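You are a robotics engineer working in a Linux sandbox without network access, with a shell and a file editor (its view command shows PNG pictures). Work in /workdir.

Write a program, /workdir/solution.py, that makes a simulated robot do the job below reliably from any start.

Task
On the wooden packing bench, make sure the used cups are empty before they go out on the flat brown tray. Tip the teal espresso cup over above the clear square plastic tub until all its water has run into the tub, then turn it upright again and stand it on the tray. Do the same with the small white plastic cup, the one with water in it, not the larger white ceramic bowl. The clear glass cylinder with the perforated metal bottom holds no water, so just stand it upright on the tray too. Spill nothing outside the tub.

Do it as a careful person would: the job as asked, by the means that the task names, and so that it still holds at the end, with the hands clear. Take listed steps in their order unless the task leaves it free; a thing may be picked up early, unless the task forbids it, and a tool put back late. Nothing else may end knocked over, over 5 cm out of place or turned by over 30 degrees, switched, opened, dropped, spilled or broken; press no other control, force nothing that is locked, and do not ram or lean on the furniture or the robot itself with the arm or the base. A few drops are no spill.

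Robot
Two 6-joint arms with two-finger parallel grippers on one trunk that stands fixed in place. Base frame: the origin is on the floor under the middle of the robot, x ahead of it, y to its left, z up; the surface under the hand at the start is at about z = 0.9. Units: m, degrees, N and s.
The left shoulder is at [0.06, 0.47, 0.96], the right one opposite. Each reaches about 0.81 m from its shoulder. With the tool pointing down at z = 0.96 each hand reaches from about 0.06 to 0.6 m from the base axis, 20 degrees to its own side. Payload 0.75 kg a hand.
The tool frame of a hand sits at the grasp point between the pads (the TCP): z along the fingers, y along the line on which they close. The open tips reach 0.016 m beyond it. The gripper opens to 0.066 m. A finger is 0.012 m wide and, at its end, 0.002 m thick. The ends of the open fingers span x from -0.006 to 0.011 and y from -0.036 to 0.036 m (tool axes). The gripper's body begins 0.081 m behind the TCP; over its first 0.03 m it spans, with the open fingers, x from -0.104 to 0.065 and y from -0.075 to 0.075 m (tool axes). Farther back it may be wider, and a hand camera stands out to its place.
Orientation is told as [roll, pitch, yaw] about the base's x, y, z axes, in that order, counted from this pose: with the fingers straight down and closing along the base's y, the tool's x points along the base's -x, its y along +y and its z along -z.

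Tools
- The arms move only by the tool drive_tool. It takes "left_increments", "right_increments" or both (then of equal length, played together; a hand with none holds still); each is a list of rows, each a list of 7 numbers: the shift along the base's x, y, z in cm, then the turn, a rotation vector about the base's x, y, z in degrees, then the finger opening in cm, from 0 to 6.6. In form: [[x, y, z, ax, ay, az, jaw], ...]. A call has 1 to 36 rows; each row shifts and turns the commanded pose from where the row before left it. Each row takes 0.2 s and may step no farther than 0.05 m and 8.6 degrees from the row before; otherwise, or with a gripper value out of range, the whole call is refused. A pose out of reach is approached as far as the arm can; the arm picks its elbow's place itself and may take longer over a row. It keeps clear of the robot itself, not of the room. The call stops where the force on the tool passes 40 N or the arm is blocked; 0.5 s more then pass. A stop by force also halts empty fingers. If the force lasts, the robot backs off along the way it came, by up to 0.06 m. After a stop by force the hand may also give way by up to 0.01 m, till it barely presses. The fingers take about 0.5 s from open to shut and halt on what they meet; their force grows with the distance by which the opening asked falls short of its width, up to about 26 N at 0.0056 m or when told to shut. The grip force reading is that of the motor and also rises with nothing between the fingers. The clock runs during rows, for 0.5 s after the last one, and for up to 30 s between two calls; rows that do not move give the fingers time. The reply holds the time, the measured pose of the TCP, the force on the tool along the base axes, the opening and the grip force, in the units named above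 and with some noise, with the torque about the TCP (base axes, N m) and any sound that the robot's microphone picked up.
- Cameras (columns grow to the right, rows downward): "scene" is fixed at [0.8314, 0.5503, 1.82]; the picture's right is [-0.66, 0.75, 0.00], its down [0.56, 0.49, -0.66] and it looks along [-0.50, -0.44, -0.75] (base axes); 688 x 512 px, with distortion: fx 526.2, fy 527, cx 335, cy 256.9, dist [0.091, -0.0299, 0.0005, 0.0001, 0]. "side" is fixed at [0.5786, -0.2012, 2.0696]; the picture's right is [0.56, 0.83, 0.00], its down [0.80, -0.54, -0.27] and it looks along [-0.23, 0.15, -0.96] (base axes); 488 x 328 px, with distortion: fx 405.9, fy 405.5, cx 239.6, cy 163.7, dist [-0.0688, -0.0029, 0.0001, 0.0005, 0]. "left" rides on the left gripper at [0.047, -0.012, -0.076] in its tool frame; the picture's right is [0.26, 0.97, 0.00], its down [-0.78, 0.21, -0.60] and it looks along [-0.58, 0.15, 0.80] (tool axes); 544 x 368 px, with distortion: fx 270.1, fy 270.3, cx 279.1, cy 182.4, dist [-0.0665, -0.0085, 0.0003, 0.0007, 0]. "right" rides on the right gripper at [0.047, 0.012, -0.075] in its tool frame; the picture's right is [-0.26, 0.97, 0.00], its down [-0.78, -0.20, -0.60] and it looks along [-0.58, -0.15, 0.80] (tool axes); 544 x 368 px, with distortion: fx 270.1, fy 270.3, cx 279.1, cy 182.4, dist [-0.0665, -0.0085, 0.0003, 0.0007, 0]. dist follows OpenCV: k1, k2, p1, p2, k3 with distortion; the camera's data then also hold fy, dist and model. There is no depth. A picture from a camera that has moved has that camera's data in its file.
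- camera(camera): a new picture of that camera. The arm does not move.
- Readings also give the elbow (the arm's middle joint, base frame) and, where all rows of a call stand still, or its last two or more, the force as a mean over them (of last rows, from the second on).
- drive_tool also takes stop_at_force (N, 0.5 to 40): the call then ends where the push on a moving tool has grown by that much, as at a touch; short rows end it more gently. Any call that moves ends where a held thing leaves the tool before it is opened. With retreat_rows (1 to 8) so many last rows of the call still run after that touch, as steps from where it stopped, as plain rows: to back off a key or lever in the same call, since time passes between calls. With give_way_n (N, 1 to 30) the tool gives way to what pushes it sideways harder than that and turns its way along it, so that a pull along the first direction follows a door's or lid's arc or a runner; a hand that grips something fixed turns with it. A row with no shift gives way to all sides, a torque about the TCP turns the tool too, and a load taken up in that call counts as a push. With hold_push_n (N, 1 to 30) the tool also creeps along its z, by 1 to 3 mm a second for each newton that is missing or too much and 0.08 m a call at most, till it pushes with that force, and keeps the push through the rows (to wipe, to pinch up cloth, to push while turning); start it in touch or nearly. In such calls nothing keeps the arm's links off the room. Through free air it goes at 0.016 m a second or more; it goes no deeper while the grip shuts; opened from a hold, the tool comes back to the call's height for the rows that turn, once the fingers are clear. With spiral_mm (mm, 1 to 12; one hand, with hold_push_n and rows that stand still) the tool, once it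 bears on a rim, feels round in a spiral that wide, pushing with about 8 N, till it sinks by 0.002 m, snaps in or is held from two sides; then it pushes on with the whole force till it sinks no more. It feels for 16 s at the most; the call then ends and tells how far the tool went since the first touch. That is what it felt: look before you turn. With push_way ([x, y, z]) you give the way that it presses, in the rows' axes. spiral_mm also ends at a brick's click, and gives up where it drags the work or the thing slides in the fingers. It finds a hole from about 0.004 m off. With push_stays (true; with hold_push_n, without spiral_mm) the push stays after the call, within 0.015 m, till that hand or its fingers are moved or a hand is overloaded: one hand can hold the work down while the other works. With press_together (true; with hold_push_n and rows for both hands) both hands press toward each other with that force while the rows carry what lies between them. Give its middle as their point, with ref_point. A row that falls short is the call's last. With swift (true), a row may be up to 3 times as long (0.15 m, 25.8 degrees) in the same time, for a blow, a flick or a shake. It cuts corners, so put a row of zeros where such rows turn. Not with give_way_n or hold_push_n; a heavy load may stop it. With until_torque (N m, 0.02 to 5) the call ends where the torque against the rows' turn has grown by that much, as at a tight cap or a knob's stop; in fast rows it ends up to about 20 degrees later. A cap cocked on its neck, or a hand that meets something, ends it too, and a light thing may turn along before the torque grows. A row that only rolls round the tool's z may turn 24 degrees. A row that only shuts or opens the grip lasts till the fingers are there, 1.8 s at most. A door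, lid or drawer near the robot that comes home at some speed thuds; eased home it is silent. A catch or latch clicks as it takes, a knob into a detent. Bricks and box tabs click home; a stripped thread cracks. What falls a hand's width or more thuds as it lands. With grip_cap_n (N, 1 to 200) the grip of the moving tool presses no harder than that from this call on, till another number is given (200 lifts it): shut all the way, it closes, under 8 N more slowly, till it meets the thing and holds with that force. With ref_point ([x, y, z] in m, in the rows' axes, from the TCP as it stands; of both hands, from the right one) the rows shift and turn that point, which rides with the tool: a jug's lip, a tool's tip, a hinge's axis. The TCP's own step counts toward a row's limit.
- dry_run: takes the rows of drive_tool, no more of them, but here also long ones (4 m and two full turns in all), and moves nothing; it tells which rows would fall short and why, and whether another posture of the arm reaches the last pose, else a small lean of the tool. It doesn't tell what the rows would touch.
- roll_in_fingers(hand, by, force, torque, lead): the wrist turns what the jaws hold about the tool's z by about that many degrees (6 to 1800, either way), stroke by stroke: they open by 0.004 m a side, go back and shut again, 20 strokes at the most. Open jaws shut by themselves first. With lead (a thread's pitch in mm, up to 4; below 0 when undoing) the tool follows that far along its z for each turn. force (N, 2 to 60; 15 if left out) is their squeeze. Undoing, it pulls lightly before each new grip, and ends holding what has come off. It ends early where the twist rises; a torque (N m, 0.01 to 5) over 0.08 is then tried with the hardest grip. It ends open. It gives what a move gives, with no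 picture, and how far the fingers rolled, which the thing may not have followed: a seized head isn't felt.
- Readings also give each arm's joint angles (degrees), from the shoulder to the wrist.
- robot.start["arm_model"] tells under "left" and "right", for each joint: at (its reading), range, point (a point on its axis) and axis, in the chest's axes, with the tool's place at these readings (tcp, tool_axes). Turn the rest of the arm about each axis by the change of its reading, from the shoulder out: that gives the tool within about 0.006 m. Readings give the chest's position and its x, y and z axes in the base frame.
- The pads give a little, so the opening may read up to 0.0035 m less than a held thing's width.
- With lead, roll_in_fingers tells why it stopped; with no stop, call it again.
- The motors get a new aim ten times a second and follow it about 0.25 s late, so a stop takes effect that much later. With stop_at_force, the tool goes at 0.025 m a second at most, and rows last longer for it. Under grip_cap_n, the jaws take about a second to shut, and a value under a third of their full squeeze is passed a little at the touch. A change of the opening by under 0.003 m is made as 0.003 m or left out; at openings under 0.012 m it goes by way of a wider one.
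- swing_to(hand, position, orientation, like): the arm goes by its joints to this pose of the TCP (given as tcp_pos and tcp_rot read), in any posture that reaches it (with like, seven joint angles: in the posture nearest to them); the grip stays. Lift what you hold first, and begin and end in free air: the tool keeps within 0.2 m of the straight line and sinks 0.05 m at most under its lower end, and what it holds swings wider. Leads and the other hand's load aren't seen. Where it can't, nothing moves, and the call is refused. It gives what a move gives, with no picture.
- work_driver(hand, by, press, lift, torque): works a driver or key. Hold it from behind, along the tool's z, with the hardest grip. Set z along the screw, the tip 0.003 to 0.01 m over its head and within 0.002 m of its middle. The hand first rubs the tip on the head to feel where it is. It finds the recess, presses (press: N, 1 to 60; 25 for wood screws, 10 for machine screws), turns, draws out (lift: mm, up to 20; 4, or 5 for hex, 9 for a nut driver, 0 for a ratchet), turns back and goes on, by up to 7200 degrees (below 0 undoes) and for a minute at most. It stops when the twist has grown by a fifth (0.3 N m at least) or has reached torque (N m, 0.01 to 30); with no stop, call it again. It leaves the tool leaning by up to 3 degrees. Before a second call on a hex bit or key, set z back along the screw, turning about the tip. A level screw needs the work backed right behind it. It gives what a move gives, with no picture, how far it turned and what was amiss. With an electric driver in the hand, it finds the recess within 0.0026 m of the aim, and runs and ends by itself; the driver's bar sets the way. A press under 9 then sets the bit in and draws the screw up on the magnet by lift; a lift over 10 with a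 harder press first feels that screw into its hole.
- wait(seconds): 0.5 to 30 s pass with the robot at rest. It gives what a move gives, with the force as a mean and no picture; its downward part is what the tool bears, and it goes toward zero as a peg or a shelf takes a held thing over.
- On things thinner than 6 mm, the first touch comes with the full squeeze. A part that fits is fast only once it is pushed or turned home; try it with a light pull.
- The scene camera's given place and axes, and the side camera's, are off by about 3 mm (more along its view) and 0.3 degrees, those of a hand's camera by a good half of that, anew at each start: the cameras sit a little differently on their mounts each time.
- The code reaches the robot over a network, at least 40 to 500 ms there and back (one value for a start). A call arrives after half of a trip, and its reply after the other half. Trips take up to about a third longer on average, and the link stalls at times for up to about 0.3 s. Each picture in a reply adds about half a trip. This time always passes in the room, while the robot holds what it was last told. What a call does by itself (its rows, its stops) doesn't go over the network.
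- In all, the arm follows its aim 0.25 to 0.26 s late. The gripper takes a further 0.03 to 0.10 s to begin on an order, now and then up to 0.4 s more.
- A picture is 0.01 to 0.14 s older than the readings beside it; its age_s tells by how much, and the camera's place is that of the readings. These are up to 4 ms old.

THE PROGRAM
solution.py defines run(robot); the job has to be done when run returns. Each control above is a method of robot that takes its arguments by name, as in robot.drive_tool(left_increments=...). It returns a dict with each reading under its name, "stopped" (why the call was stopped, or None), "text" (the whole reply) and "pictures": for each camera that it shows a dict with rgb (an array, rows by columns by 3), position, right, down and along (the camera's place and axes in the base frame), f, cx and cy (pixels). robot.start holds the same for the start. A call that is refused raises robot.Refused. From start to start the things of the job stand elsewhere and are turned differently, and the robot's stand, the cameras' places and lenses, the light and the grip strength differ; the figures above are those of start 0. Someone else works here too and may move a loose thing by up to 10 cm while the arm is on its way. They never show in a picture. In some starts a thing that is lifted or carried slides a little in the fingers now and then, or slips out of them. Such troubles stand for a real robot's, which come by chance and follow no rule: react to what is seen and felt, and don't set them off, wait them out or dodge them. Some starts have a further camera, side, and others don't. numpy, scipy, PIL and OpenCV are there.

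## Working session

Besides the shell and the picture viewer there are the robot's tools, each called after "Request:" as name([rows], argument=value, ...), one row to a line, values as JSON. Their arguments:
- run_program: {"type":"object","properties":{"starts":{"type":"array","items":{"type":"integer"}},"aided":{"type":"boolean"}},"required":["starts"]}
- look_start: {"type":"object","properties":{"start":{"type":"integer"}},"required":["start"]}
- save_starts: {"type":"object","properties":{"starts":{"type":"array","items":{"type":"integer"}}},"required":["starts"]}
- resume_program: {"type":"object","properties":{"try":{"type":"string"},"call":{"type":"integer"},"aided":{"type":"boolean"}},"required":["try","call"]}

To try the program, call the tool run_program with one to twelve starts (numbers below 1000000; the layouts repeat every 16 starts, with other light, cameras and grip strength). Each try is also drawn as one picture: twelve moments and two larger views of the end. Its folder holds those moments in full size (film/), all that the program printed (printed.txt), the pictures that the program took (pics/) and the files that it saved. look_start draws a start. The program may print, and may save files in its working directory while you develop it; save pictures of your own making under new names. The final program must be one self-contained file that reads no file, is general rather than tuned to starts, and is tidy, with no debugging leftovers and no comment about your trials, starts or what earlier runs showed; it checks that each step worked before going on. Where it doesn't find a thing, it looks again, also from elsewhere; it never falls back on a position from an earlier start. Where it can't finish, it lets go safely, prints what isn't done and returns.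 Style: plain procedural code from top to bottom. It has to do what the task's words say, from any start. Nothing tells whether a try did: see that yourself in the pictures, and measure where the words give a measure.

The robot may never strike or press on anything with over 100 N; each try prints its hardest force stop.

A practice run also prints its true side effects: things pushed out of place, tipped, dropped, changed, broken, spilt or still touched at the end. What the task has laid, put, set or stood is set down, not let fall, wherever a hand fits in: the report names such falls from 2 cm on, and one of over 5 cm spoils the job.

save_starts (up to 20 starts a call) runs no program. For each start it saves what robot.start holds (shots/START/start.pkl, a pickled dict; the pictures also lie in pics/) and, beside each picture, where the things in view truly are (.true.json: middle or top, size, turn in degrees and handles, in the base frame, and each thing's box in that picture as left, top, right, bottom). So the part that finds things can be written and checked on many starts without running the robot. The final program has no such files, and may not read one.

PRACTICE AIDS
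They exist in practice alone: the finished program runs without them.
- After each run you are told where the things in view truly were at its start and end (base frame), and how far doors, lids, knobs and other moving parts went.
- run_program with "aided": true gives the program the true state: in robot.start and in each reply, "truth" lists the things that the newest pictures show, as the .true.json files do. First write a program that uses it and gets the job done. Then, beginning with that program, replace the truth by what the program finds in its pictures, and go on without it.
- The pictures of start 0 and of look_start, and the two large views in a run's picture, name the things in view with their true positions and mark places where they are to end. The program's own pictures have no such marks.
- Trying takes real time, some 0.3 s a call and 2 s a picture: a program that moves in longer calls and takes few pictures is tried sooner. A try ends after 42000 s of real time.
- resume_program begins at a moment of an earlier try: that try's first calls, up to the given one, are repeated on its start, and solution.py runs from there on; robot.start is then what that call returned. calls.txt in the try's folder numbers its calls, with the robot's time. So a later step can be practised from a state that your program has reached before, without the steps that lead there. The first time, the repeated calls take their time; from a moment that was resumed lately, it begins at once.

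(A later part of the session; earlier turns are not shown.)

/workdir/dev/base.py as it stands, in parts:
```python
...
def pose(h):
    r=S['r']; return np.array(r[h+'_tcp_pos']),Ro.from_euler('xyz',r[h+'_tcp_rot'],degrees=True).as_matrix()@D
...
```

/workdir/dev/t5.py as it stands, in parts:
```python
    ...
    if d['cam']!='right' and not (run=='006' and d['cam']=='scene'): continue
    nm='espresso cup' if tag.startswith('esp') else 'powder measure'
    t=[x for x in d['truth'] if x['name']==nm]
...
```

```bash
mkdir -p /workdir/dev && cd /workdir/dev; cat > geo.py <<'E'
import numpy as np
from scipy.spatial.transform import Rotation

BENCH = 0.9
SHOULDER = {"left": np.array([0.06, 0.47, 0.96]), "right": np.array([0.06, -0.47, 0.96])}
UPPER_ARM, FOREARM, HAND = 0.3058, 0.3, 0.1997
DOWN = np.diag([-1.0, 1.0, -1.0, 1.0])
X, Y, Z = 0, 1, 2
VESSELS = {
    "espresso cup": dict(rim=0.0305, pinch=0.028, foot=0.022, height=0.056, taper=8),
    "white cup": dict(rim=0.032, pinch=0.031, foot=0.024, height=0.045, taper=0),
    "glass": dict(rim=0.035, pinch=0.034, foot=0.035, height=0.085, taper=0),
}
TUB_TOP, TUB_HALF, TUB_FOOT_HALF, TUB_CORNER = 0.995, 0.0725, 0.055, 0.025
TRAY_HALF, TRAY_FLOOR, TRAY_TOP = np.array([0.135, 0.18]), 0.904, 0.916


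def shift(x=0.0, y=0.0, z=0.0):
    xyz = np.stack(np.broadcast_arrays(x, y, z), -1)
    out = np.tile(np.eye(4), xyz.shape[:-1] + (1, 1))
    out[..., :3, 3] = xyz
    return out


def turn(axis, degrees):
    angle = np.radians(degrees)
    out = np.tile(np.eye(4), np.shape(angle) + (1, 1))
    i, j = (axis + 1) % 3, (axis + 2) % 3
    out[..., i, i] = out[..., j, j] = np.cos(angle)
    out[..., j, i], out[..., i, j] = np.sin(angle), -np.sin(angle)
    return out


def apply(pose, points):
    return points @ np.swapaxes(pose[..., :3, :3], -1, -2) + pose[..., None, :3, 3]


def circle(radius, z=0.0, count=24):
    a = np.arange(count) * 2 * np.pi / count
    return np.stack([radius * np.cos(a), radius * np.sin(a), np.full(count, z)], -1)


def wrap(degrees):
    return (degrees + 180) % 360 - 180


def arm_angles(hand, tool):
    axis = tool[..., :3, 2]
    wrist = tool[..., :3, 3] - HAND * axis - SHOULDER[hand]
    reach = np.linalg.norm(wrist, axis=-1)
    waist = np.arctan2(wrist[..., 1], wrist[..., 0])
    sag = np.arccos(np.minimum((FOREARM**2 + reach**2 - UPPER_ARM**2) / (2 * FOREARM * reach), 1))
    slope = np.arcsin(wrist[..., 2] / reach) - sag
    fore = np.stack([np.cos(slope) * np.cos(waist), np.cos(slope) * np.sin(waist), np.sin(slope)], -1)
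    side = np.stack([-np.sin(waist), np.cos(waist), 0 * waist], -1)
    hinge = np.cross(fore, axis)
    roll = np.arctan2((axis * side).sum(-1), (axis * np.cross(side, fore)).sum(-1))
    bend = np.arccos(np.clip((fore * axis).sum(-1), -1, 1))
    twist = np.arctan2((tool[..., :3, 0] * hinge).sum(-1), (tool[..., :3, 1] * hinge).sum(-1))
    return reach, np.degrees(waist), np.degrees(roll), np.degrees(bend), np.degrees(twist)


def hand_balls(gap):
    balls = [(0, s * gap / 2, 0.016 - back, 0.003 + 0.4 * back) for s in (-1, 1) for back in (0.005, 0.018, 0.032, 0.048, 0.066)]
    balls += [(x, y, -0.095, 0.02) for x in (-0.01, 0.01) for y in (-0.06, -0.03, 0, 0.03, 0.06)]
    balls += [(0.048, 0, -0.087, 0.026), (-0.05, 0, -0.118, 0.028), (-0.092, 0, -0.118, 0.028)]
    balls += [(0, 0, z, 0.04) for z in (-0.135, -0.17, -0.205)]
    return np.array(balls)


def rounded_box(xy, half, corner):
    q = np.abs(xy) - half + corner
    return np.linalg.norm(np.maximum(q, 0), axis=-1) + np.minimum(q.max(-1), 0) - corner


def tub_distance(points, tub):
    local = (points - tub[:3, 3]) @ tub[:3, :3]
    half = np.interp(points[..., 2], [BENCH, TUB_TOP], [TUB_FOOT_HALF, TUB_HALF])
    return np.hypot(rounded_box(local[..., :2], half[..., None], TUB_CORNER), np.maximum(points[..., 2] - TUB_TOP, 0))


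def pinch(vessel, side, slant, depth=0.002):
    return shift(-vessel["pinch"], 0, -depth) @ turn(Y, -vessel["taper"]) @ turn(Z, -90 * side) @ turn(Y, -slant) @ DOWN
E
cat > t6.py <<'E'
from geo import *
import pickle,glob
np.set_printoptions(precision=3,suppress=True,linewidth=220)
for f in sorted(glob.glob('/workdir/runs/005_start2/snap_*right*.pkl'))[:14:3]:
    r=pickle.load(open(f,'rb'))['r']; T=shift(*r['right_tcp_pos']); T[:3,:3]=Rotation.from_euler('xyz',r['right_tcp_rot'],degrees=True).as_matrix(); T=T@DOWN
    print(np.array(arm_angles('right',T)),r['right_joint angles'])
tub=shift(0,0,.9)
B=hand_balls(.004)
phi=np.array([45,55,65,75,85,95,105,110.])
for nm in('espresso cup','white cup'):
  v=VESSELS[nm]; cup=np.vstack([circle(v['rim']),circle(v['foot'],-v['height'])])
  for th in (0,20,30):
    for lipz in (0.965,0.975):
      for g in (0,-15,15,30,45):
        best=None
        for off in np.arange(0.0,0.08,0.004):
         for lat in (-.02,-.01,0,.01,.02):
          C=turn(Z,g)@shift(off,lat,lipz)@turn(Y,phi)@shift(-v['rim'])
          T=C@pinch(v,1,th)
          dh=(tub_distance(apply(T,B[:,:3]),tub)-B[:,3]); dc=tub_distance(apply(C,cup),tub)
          inside=rounded_box(apply(C,cup)[...,:2],.066,.025).max()<0.012
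          m=min(dh.min(),dc.min())
          if inside and(best is None or m>best[0]): best=(m,off,lat,dh.min(1),dh.argmin(1),dc.min(1),(apply(T,B[:,:3])[...,2]-B[:,3]).min(1))
        print(nm[:3],th,lipz,g,'m %.3f off %.3f lat %.2f'%best[:3],(best[3]*1000).astype(int),best[4],(best[5]*1000).astype(int),best[6][-3:])
E
python3 t6.py
```

```text
[  0.339  -9.362  12.115  63.746 -11.645] [-9.3, -24.4, 0.0, 123.2, 12.0, 63.7, -11.6]
[ 0.396 -5.481  9.962 72.271 -5.551] [-5.5, -19.2, 0.0, 109.7, 10.0, 72.3, -5.6]
[  0.443  34.271 -34.478  57.503  -7.992] [34.3, -1.7, 0.0, 97.4, -34.5, 57.5, -8.1]
[  0.379  52.471 -90.152  73.146  28.72 ] [52.5, 2.6, 0.0, 113.8, -90.1, 73.2, 28.6]
[   0.359   55.712 -110.317   90.292   33.199] [55.7, 9.2, 0.0, 118.6, -110.3, 90.3, 33.2]
esp 0 0.965 0 m 0.008 off 0.052 lat -0.02 [28 23 18 15 11  9  8  8] [9 9 9 8 8 8 7 7] [14 14 14 14 14 14 12  9] [0.949 0.931 0.922]
esp 0 0.965 -15 m 0.006 off 0.044 lat 0.02 [30 24 19 14 11  7  5  5] [9 9 9 9 8 8 8 7] [18 17 17 17 16 13  9  6] [0.949 0.931 0.922]
esp 0 0.965 15 m 0.006 off 0.044 lat -0.02 [30 24 19 14 11  7  5  5] [9 9 9 9 8 8 8 7] [18 17 17 17 16 13  9  6] [0.949 0.931 0.922]
esp 0 0.965 30 m 0.001 off 0.048 lat -0.01 [30 25 19 14  9  5  2  1] [9 9 9 9 9 9 8 8] [15 15 14 13 11  8  3  1] [0.949 0.931 0.922]
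esp 0 0.965 45 m 0.001 off 0.060 lat 0.00 [32 27 20 14  9  6  2  1] [9 9 9 9 9 8 8 8] [14 14 12 11  9  6  2  0] [0.949 0.931 0.922]
esp 0 0.975 0 m 0.014 off 0.048 lat -0.02 [39 33 28 24 21 17 14 14] [9 9 9 9 8 8 8 8] [20 20 20 20 20 20 18 16] [0.959 0.941 0.932]
esp 0 0.975 -15 m 0.011 off 0.044 lat 0.01 [40 34 29 24 19 16 12 11] [9 9 9 9 9 9 8 8] [22 22 22 21 20 18 14 12] [0.959 0.941 0.932]
esp 0 0.975 15 m 0.011 off 0.044 lat -0.01 [40 34 29 24 19 16 12 11] [9 9 9 9 9 9 8 8] [22 22 22 21 20 18 14 12] [0.959 0.941 0.932]
esp 0 0.975 30 m 0.007 off 0.052 lat 0.01 [42 37 31 24 18 12  9  7] [9 9 9 9 9 9 9 8] [18 17 17 15 13 11  9  8] [0.959 0.941 0.932]
esp 0 0.975 45 m 0.007 off 0.056 lat 0.00 [42 37 31 24 18 13  9  7] [9 9 9 9 9 9 9 8] [19 18 17 16 13 10  8  6] [0.959 0.941 0.932]
esp 20 0.965 0 m 0.008 off 0.052 lat -0.02 [27 21 17 13 10  8  8  7] [9 9 9 9 8 8 7 7] [14 14 14 14 14 14 12  9] [0.948 0.931 0.923]
esp 20 0.965 -15 m 0.006 off 0.044 lat 0.02 [27 21 17 13 10  7  6  6] [9 9 9 9 8 8 8 7] [18 17 17 17 16 13  9  6] [0.948 0.931 0.923]
esp 20 0.965 15 m 0.004 off 0.056 lat 0.02 [23 22 18 13  9  6  4  4] [9 9 9 9 9 8 8 8] [11 11 10 10  9  8  7  5] [0.948 0.931 0.923]
esp 20 0.965 30 m 0.001 off 0.060 lat 0.01 [23 21 18 13  8  6  2  2] [9 9 9 9 9 8 8 8] [12 12 11  9  7  5  3  1] [0.948 0.931 0.923]
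esp 20 0.965 45 m 0.001 off 0.060 lat 0.00 [24 21 17 13  9  6  2  1] [9 9 9 9 9 8 8 8] [14 14 12 11  9  6  2  0] [0.948 0.931 0.923]
esp 20 0.975 0 m 0.013 off 0.048 lat -0.02 [38 32 27 23 19 16 14 13] [9 9 9 9 9 8 8 8] [20 20 20 20 20 20 18 16] [0.958 0.941 0.933]
esp 20 0.975 -15 m 0.012 off 0.044 lat 0.01 [37 32 27 23 19 16 13 12] [9 9 9 9 9 8 8 8] [22 22 22 21 20 18 14 12] [0.958 0.941 0.933]
esp 20 0.975 15 m 0.010 off 0.052 lat 0.01 [37 34 28 23 18 14 11 10] [9 9 9 9 9 9 9 8] [19 19 19 18 17 15 11  9] [0.958 0.941 0.933]
esp 20 0.975 30 m 0.007 off 0.056 lat 0.01 [33 31 28 23 17 13 10  8] [9 9 9 9 9 9 9 8] [16 15 15 13 11  9  7  6] [0.958 0.941 0.933]
esp 20 0.975 45 m 0.007 off 0.056 lat 0.00 [34 31 27 23 17 13 10  7] [9 9 9 9 9 9 9 8] [19 18 17 16 13 10  8  6] [0.958 0.941 0.933]
esp 30 0.965 0 m 0.007 off 0.052 lat -0.02 [25 20 15 11  9  7  7  7] [20  9  9  9  9  8  8  7] [14 14 14 14 14 14 12  9] [0.948 0.932 0.924]
esp 30 0.965 -15 m 0.006 off 0.044 lat 0.02 [25 19 15 11  9  7  6  6] [9 9 9 9 9 8 8 7] [18 17 17 17 16 13  9  6] [0.948 0.932 0.924]
esp 30 0.965 15 m 0.003 off 0.056 lat 0.02 [17 17 15 11  7  5  3  3] [9 9 9 9 9 8 8 8] [11 11 10 10  9  8  7  5] [0.948 0.932 0.924]
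esp 30 0.965 30 m 0.001 off 0.060 lat 0.01 [18 17 15 11  7  5  2  1] [9 9 9 9 9 9 8 8] [12 12 11  9  7  5  3  1] [0.948 0.932 0.924]
esp 30 0.965 45 m 0.001 off 0.060 lat 0.00 [19 17 14 11  8  5  2  1] [9 9 9 9 9 8 8 8] [14 14 12 11  9  6  2  0] [0.948 0.932 0.924]
esp 30 0.975 0 m 0.013 off 0.052 lat -0.01 [34 29 25 21 18 17 15 14] [9 9 9 9 9 8 8 8] [16 16 16 16 16 16 14 12] [0.958 0.942 0.934]
esp 30 0.975 -15 m 0.012 off 0.044 lat 0.01 [34 30 25 21 18 16 13 12] [9 9 9 9 9 9 8 8] [22 22 22 21 20 18 14 12] [0.958 0.942 0.934]
esp 30 0.975 15 m 0.009 off 0.052 lat 0.02 [27 27 26 21 16 12 10  8] [9 9 9 9 9 9 9 8] [14 14 13 12 12 11  9  9] [0.958 0.942 0.934]
esp 30 0.975 30 m 0.007 off 0.056 lat 0.01 [28 27 25 21 17 12  9  8] [9 9 9 9 9 9 9 8] [16 15 15 13 11  9  7  6] [0.958 0.942 0.934]
esp 30 0.975 45 m 0.007 off 0.052 lat 0.00 [31 28 25 21 17 12  8  6] [9 9 9 9 9 9 9 9] [22 21 20 18 16 13 10  9] [0.958 0.942 0.934]
whi 0 0.965 0 m 0.010 off 0.052 lat -0.01 [26 20 16 13 11  9  9 10] [9 9 9 9 8 8 8 7] [14 14 14 14 14 14 12  9] [0.94  0.924 0.915]
whi 0 0.965 -15 m 0.006 off 0.044 lat 0.02 [28 22 16 12  9  7  5  6] [9 9 9 9 9 8 8 8] [18 17 17 16 15 13  8  5] [0.94  0.924 0.915]
whi 0 0.965 15 m 0.006 off 0.044 lat -0.02 [28 22 16 12  9  7  5  6] [9 9 9 9 9 8 8 8] [18 17 17 16 15 13  8  5] [0.94  0.924 0.915]
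whi 0 0.965 30 m 0.001 off 0.056 lat 0.01 [28 24 18 11  6  3  1  1] [19  9  9  9  9  9  8  8] [14 13 12 10  8  6  4  2] [0.94  0.924 0.915]
whi 0 0.965 45 m 0.000 off 0.060 lat 0.00 [29 25 18 11  7  4  2  1] [19  9  9  9  9  9  8  8] [14 13 12 10  8  5  1  0] [0.94  0.924 0.915]
whi 0 0.975 0 m 0.014 off 0.048 lat -0.02 [36 31 26 22 19 17 14 14] [9 9 9 9 9 9 8 8] [20 20 20 20 20 20 17 15] [0.95  0.934 0.925]
whi 0 0.975 -15 m 0.011 off 0.044 lat 0.01 [37 32 27 21 17 14 12 11] [14  9  9  9  9  9  9  8] [22 22 22 21 20 17 13 11] [0.95  0.934 0.925]
whi 0 0.975 15 m 0.011 off 0.044 lat -0.01 [37 32 27 21 17 14 12 11] [19  9  9  9  9  9  9  8] [22 22 22 21 20 17 13 11] [0.95  0.934 0.925]
whi 0 0.975 30 m 0.006 off 0.052 lat 0.01 [34 31 28 22 15 10  6  6] [19 19  9  9  9  9  9  9] [17 17 16 14 12 10  8  7] [0.95  0.934 0.925]
whi 0 0.975 45 m 0.006 off 0.056 lat 0.00 [35 32 29 22 15 10  7  6] [14 14  9  9  9  9  9  9] [19 18 17 15 13 10  7  5] [0.95  0.934 0.925]
whi 20 0.965 0 m 0.009 off 0.052 lat -0.02 [25 20 15 11 10  8  8  9] [9 9 9 9 9 8 8 8] [14 14 14 14 14 14 11  8] [0.94  0.924 0.917]
whi 20 0.965 -15 m 0.006 off 0.048 lat 0.00 [26 20 15 11  8  7  6  6] [9 9 9 9 9 8 8 8] [19 19 18 18 17 14  9  7] [0.94  0.924 0.917]
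whi 20 0.965 15 m 0.005 off 0.056 lat 0.02 [22 21 16 11  7  6  4  4] [9 9 9 9 9 9 8 8] [10 10  9  9  8  7  5  4] [0.94  0.924 0.917]
whi 20 0.965 30 m 0.000 off 0.056 lat 0.00 [22 23 18 11  5  1  1  0] [19 19  9  9  9  9  9  8] [13 13 12 10  8  5  1  0] [0.94  0.924 0.917]
whi 20 0.965 45 m 0.000 off 0.060 lat 0.00 [22 19 15 11  7  4  2  2] [9 9 9 9 9 9 8 8] [14 13 12 10  8  5  1  0] [0.94  0.924 0.917]
whi 20 0.975 0 m 0.014 off 0.048 lat -0.02 [32 30 25 21 17 15 14 13] [19  9  9  9  9  9  8  8] [20 20 20 20 20 20 17 15] [0.95  0.934 0.927]
whi 20 0.975 -15 m 0.012 off 0.040 lat 0.02 [35 30 25 21 17 14 13 11] [19  9  9  9  9  9  8  8] [20 22 23 22 21 19 15 13] [0.95  0.934 0.927]
whi 20 0.975 15 m 0.009 off 0.052 lat 0.01 [30 29 26 21 16 12 10  9] [19 19  9  9  9  9  9  9] [19 19 19 18 17 15 11  9] [0.95  0.934 0.927]
whi 20 0.975 30 m 0.006 off 0.056 lat 0.01 [31 29 26 21 15 11  8  7] [9 9 9 9 9 9 9 9] [15 15 14 12 10  8  6  5] [0.95  0.934 0.927]
whi 20 0.975 45 m 0.006 off 0.056 lat 0.00 [32 29 25 21 16 11  8  7] [9 9 9 9 9 9 9 9] [19 18 17 15 13 10  7  5] [0.95  0.934 0.927]
whi 30 0.965 0 m 0.008 off 0.052 lat -0.02 [19 19 14 10  8  8  7  8] [19  9  9  9  9  8  8  8] [14 14 14 14 14 14 11  8] [0.941 0.926 0.919]
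whi 30 0.965 -15 m 0.006 off 0.052 lat -0.01 [23 18 13 10  8  7  6  7] [9 9 9 9 9 8 8 8] [18 17 17 17 15 13  8  6] [0.941 0.926 0.919]
whi 30 0.965 15 m 0.004 off 0.056 lat 0.02 [16 16 14 10  6  4  3  3] [9 9 9 9 9 9 8 8] [10 10  9  9  8  7  5  4] [0.941 0.926 0.919]
whi 30 0.965 30 m 0.000 off 0.060 lat 0.01 [17 16 13 10  6  4  2  2] [9 9 9 9 9 9 8 8] [12 11 10  8  6  4  2  0] [0.941 0.926 0.919]
whi 30 0.965 45 m 0.000 off 0.052 lat 0.01 [17 15 13 10  7  5  2  1] [9 9 9 9 9 9 8 8] [13 12 10  9  7  4  0  0] [0.941 0.926 0.919]
whi 30 0.975 0 m 0.013 off 0.048 lat -0.02 [24 23 24 20 16 13 12 12] [19 19 19  9  9  9  9  9] [20 20 20 20 20 20 17 15] [0.951 0.936 0.929]
whi 30 0.975 -15 m 0.012 off 0.040 lat 0.02 [29 29 24 20 16 14 12 12] [19  9  9  9  9  9  9  8] [20 22 23 22 21 19 15 13] [0.951 0.936 0.929]
whi 30 0.975 15 m 0.008 off 0.052 lat 0.02 [26 26 24 20 15 11  8  8] [9 9 9 9 9 9 9 9] [13 13 12 11 11 10  8  8] [0.951 0.936 0.929]
whi 30 0.975 30 m 0.006 off 0.056 lat 0.01 [27 26 23 20 15 11  8  7] [9 9 9 9 9 9 9 9] [15 15 14 12 10  8  6  5] [0.951 0.936 0.929]
whi 30 0.975 45 m 0.006 off 0.036 lat 0.02 [28 26 23 20 16 11  7  6] [9 9 9 9 9 9 9 9] [19 18 17 15 13 10  7  5] [0.951 0.936 0.929]
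```

```bash
cd /workdir/dev; cat > t7.py <<'E'
from geo import *
np.set_printoptions(precision=3,suppress=True,linewidth=220)
tub=shift(0,0,.9)
B=hand_balls(.004)
v=VESSELS['white cup']; cup=np.vstack([circle(v['rim'],count=12),circle(v['foot'],-v['height'],count=12)])
for ps,th in [(0,0),(0,20),(30,35),(-30,35),(60,35),(-60,35),(90,35),(-90,35),(30,-35),(-30,-35),(60,-35),(-60,-35),(90,-35),(-90,-35),(-110,35),(110,35),(110,-35),(-110,-35)]:
  out=[]
  for phi in (60,75,90,105):
    best=(9,)
    for g in (0,-22,22,45):
      off,lat,lz=np.meshgrid(np.arange(-0.03,0.06,0.005),np.arange(-.03,.031,.01),np.arange(.93,1.05,.005),indexing='ij')
      C=turn(Z,g)@shift(off,lat,lz)@turn(Y,phi)@shift(-v['rim'])@turn(Z,ps)
      T=C@pinch(v,1,th); P=apply(T,B[:,:3]); Q=apply(C,cup)
      m=np.minimum.reduce([(tub_distance(P,tub)-B[:,3]).min(-1),tub_distance(Q,tub).min(-1),(P[...,2]-B[:,3]).min(-1)-.9,Q[...,2].min(-1)-.91])
      ok=(m>=.018)
      if ok.any():
        i=np.where(ok,lz-m*.01,9).argmin(); c=(lz.flat[i],g,off.flat[i],lat.flat[i])
        if c[0]<best[0]: best=c
    out.append('%.3f g%3d o%.3f l%.2f'%best if len(best)>1 else '-')
  print(ps,th,out)
E
python3 t7.py
```

```text
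0 0 ['0.960 g  0 o0.035 l-0.01', '0.970 g  0 o0.025 l-0.02', '0.975 g  0 o0.050 l-0.02', '0.980 g  0 o0.050 l-0.01']
0 20 ['0.960 g-22 o0.030 l0.01', '0.970 g  0 o0.030 l0.02', '0.980 g  0 o0.045 l-0.02', '0.980 g  0 o0.050 l-0.01']
30 35 ['0.950 g 45 o0.035 l0.01', '0.955 g 45 o0.020 l0.01', '0.970 g  0 o0.045 l-0.02', '0.980 g  0 o0.045 l-0.02']
-30 35 ['0.985 g  0 o0.040 l0.02', '0.990 g  0 o0.050 l0.03', '0.995 g  0 o0.050 l0.03', '1.005 g  0 o0.050 l0.03']
60 35 ['0.945 g  0 o0.020 l-0.01', '0.945 g 45 o0.025 l0.01', '0.960 g 45 o0.010 l0.01', '0.980 g  0 o0.045 l-0.02']
-60 35 ['1.005 g  0 o0.055 l0.03', '1.005 g-22 o0.055 l0.01', '1.015 g  0 o0.055 l0.03', '-']
90 35 ['0.945 g  0 o0.020 l0.01', '0.945 g  0 o0.005 l0.01', '0.965 g  0 o-0.005 l0.00', '0.985 g  0 o-0.010 l-0.01']
-90 35 ['1.010 g-22 o0.055 l0.03', '1.015 g-22 o0.055 l0.03', '-', '-']
30 -35 ['0.985 g  0 o0.040 l-0.01', '0.990 g  0 o0.050 l-0.03', '0.995 g  0 o0.050 l-0.03', '1.005 g  0 o0.050 l-0.03']
-30 -35 ['0.950 g 45 o0.035 l-0.01', '0.955 g 45 o0.020 l-0.01', '0.970 g  0 o0.045 l-0.02', '0.980 g  0 o0.045 l-0.02']
60 -35 ['1.005 g  0 o0.035 l0.00', '1.010 g  0 o0.050 l-0.03', '1.025 g  0 o0.045 l-0.03', '-']
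-60 -35 ['0.945 g  0 o0.020 l-0.01', '0.955 g  0 o0.020 l-0.01', '0.970 g  0 o0.015 l-0.02', '0.980 g  0 o0.045 l-0.02']
90 -35 ['1.025 g  0 o0.025 l-0.03', '1.045 g  0 o0.040 l-0.03', '-', '-']
-90 -35 ['0.950 g  0 o0.030 l-0.01', '0.965 g  0 o0.020 l-0.02', '0.980 g  0 o0.015 l-0.02', '0.995 g  0 o0.050 l-0.02']
-110 35 ['1.020 g-22 o0.055 l0.03', '1.025 g-22 o0.055 l0.03', '-', '-']
110 35 ['0.960 g  0 o0.020 l0.01', '0.965 g  0 o0.005 l0.01', '0.980 g  0 o-0.005 l0.01', '1.000 g  0 o-0.010 l0.00']
110 -35 ['1.025 g  0 o0.055 l-0.03', '1.045 g  0 o0.040 l0.03', '-', '-']
-110 -35 ['0.965 g  0 o0.020 l-0.01', '0.975 g  0 o0.015 l-0.02', '0.990 g 22 o0.025 l-0.02', '1.005 g  0 o0.055 l0.03']
```

```bash
cd /workdir/dev; cat > t8.py <<'E'
from geo import *
from scipy.ndimage import minimum_filter
np.set_printoptions(precision=3,suppress=True,linewidth=220)
tub=shift(0,0,.9)
B=hand_balls(.004)
fp=np.hypot(*np.mgrid[-4:5,-4:5])<=4.01
for nm in ('white cup','espresso cup'):
 v=VESSELS[nm]; cup=np.vstack([circle(v['rim'],count=12),circle(v['foot'],-v['height'],count=12)])
 for ps,th in [(0,20),(60,35),(75,35),(90,35),(60,28),(75,28)]:
  for g in (0,45):
   out=[]
   for phi in (0,30,50,60,75,90,105):
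      off,lat,lz=np.meshgrid(np.arange(-0.04,0.081,0.005),np.arange(-.05,.051,.005),np.arange(.93,1.05,.005),indexing='ij')
      C=turn(Z,g)@shift(off,lat,lz)@turn(Y,phi)@shift(-v['rim'])@turn(Z,ps)
      T=C@pinch(v,1,th); P=apply(T,B[:,:3]); Q=apply(C,cup)
      m=np.minimum.reduce([(tub_distance(P,tub)-B[:,3]).min(-1),tub_distance(Q,tub).min(-1)+.006,(P[...,2]-B[:,3]).min(-1)-.91,Q[...,2].min(-1)-.915])
      m=minimum_filter(m,footprint=fp[...,None],mode='constant',cval=-1)
      ok=(m>=.008)
      i=np.where(ok,lz-m*.01,9).argmin(); out.append('%d:%.3f %3d %3d'%(phi,lz.flat[i],off.flat[i]*1000+.5,lat.flat[i]*1000))
   print(nm[:3],ps,th,g,' | '.join(out))
E
python3 t8.py
```

```text
whi 0 20 0 0:0.970  45 -10 | 30:0.960  35 -10 | 50:0.965  40  14 | 60:0.970  45 -15 | 75:0.965  40  14 | 90:0.975  40 -15 | 105:0.985  45 -30
whi 0 20 45 0:0.970  40 -15 | 30:0.960  25   0 | 50:0.960  50   0 | 60:0.970  45   4 | 75:0.980  45   4 | 90:0.975  40   4 | 105:0.985  55   0
whi 60 35 0 0:0.990  45   0 | 30:0.960  35   0 | 50:0.950  30   0 | 60:0.940  25   0 | 75:0.950  10   0 | 90:0.965  25 -10 | 105:0.975  40 -20
whi 60 35 45 0:0.990  30  14 | 30:0.960  30   0 | 50:0.950  30   0 | 60:0.940  20   0 | 75:0.945  20   9 | 90:0.960  15   9 | 105:0.975  10  14
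whi 75 35 0 0:0.990  40   4 | 30:0.960  35   4 | 50:0.950  30   9 | 60:0.945  25   4 | 75:0.955  10   4 | 90:0.965   0   0 | 105:0.980  40 -20
whi 75 35 45 0:0.990  30  19 | 30:0.960  30   0 | 50:0.950  25   0 | 60:0.950  20   0 | 75:0.955  10   0 | 90:0.965   0   0 | 105:0.980  15  19
whi 90 35 0 0:0.990  30   9 | 30:0.960  35   9 | 50:0.950  30   9 | 60:0.950  20   9 | 75:0.960  10   9 | 90:0.970   0   0 | 105:0.985  45 -30
whi 90 35 45 0:0.990  30  19 | 30:0.960  30   0 | 50:0.955  20   0 | 60:0.960  15   0 | 75:0.965   5   0 | 90:0.975   0   0 | 105:0.985  15  29
whi 60 28 0 0:0.980  45   0 | 30:0.960  35   0 | 50:0.950  30   0 | 60:0.945  25   0 | 75:0.955  10  -5 | 90:0.970  30 -15 | 105:0.980  40 -20
whi 60 28 45 0:0.980  35  14 | 30:0.960  30   0 | 50:0.950  30   0 | 60:0.940  20   0 | 75:0.955  20   9 | 90:0.965  15  14 | 105:0.980  15  19
whi 75 28 0 0:0.980  45   9 | 30:0.960  35   4 | 50:0.950  30   9 | 60:0.950  20   4 | 75:0.960  10   0 | 90:0.970   0  -5 | 105:0.985  45 -20
whi 75 28 45 0:0.980  35  19 | 30:0.960  30   0 | 50:0.950  25   0 | 60:0.955  20   0 | 75:0.960  10   0 | 90:0.970  15  19 | 105:0.985  15  29
esp 0 20 0 0:0.980  45 -10 | 30:0.970  35 -15 | 50:0.955  40  14 | 60:0.960  40  14 | 75:0.960  35   9 | 90:0.970  30 -20 | 105:0.985  45 -20
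esp 0 20 45 0:0.980  35 -15 | 30:0.970  30   0 | 50:0.955  40   4 | 60:0.960  45   0 | 75:0.960  45   0 | 90:0.970  35   4 | 105:0.985  50   0
esp 60 35 0 0:0.990  45   0 | 30:0.970  35  -5 | 50:0.955  40   0 | 60:0.950  35   0 | 75:0.955  20  -5 | 90:0.965  15 -10 | 105:0.975  40 -20
esp 60 35 45 0:0.990  30  14 | 30:0.970  30   0 | 50:0.955  30   0 | 60:0.945  30   0 | 75:0.950  20   0 | 90:0.960  15   4 | 105:0.975   5  19
esp 75 35 0 0:0.990  40   4 | 30:0.970  35   4 | 50:0.955  40   4 | 60:0.950  30   4 | 75:0.960  20   0 | 90:0.970  15  -5 | 105:0.980  45 -20
esp 75 35 45 0:0.990  30  19 | 30:0.970  30   0 | 50:0.955  30   0 | 60:0.955  25   0 | 75:0.960  15   0 | 90:0.970  10   0 | 105:0.980  10  24
esp 90 35 0 0:0.990  30   9 | 30:0.970  35   9 | 50:0.955  35  14 | 60:0.960  30   9 | 75:0.965  20   4 | 90:0.975  10   0 | 105:0.985  45 -30
esp 90 35 45 0:0.990  45   4 | 30:0.970  30   0 | 50:0.965  25   0 | 60:0.965  20   0 | 75:0.970  15   0 | 90:0.975   5   0 | 105:0.985  55   0
esp 60 28 0 0:0.980  45   0 | 30:0.970  35   0 | 50:0.955  40   0 | 60:0.950  30  -5 | 75:0.960  20  -5 | 90:0.970  20 -15 | 105:0.980  40 -20
esp 60 28 45 0:0.980  35  19 | 30:0.970  30   0 | 50:0.955  30   0 | 60:0.945  25   0 | 75:0.955  20   0 | 90:0.965  20  14 | 105:0.980  30 -10
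esp 75 28 0 0:0.980  40   9 | 30:0.970  35   4 | 50:0.955  35   4 | 60:0.955  30   4 | 75:0.965  20   0 | 90:0.975  15 -10 | 105:0.985  45 -25
esp 75 28 45 0:0.980  35  19 | 30:0.970  30   0 | 50:0.960  30   0 | 60:0.960  25   0 | 75:0.965  15   0 | 90:0.975  10   0 | 105:0.985  10  14
```

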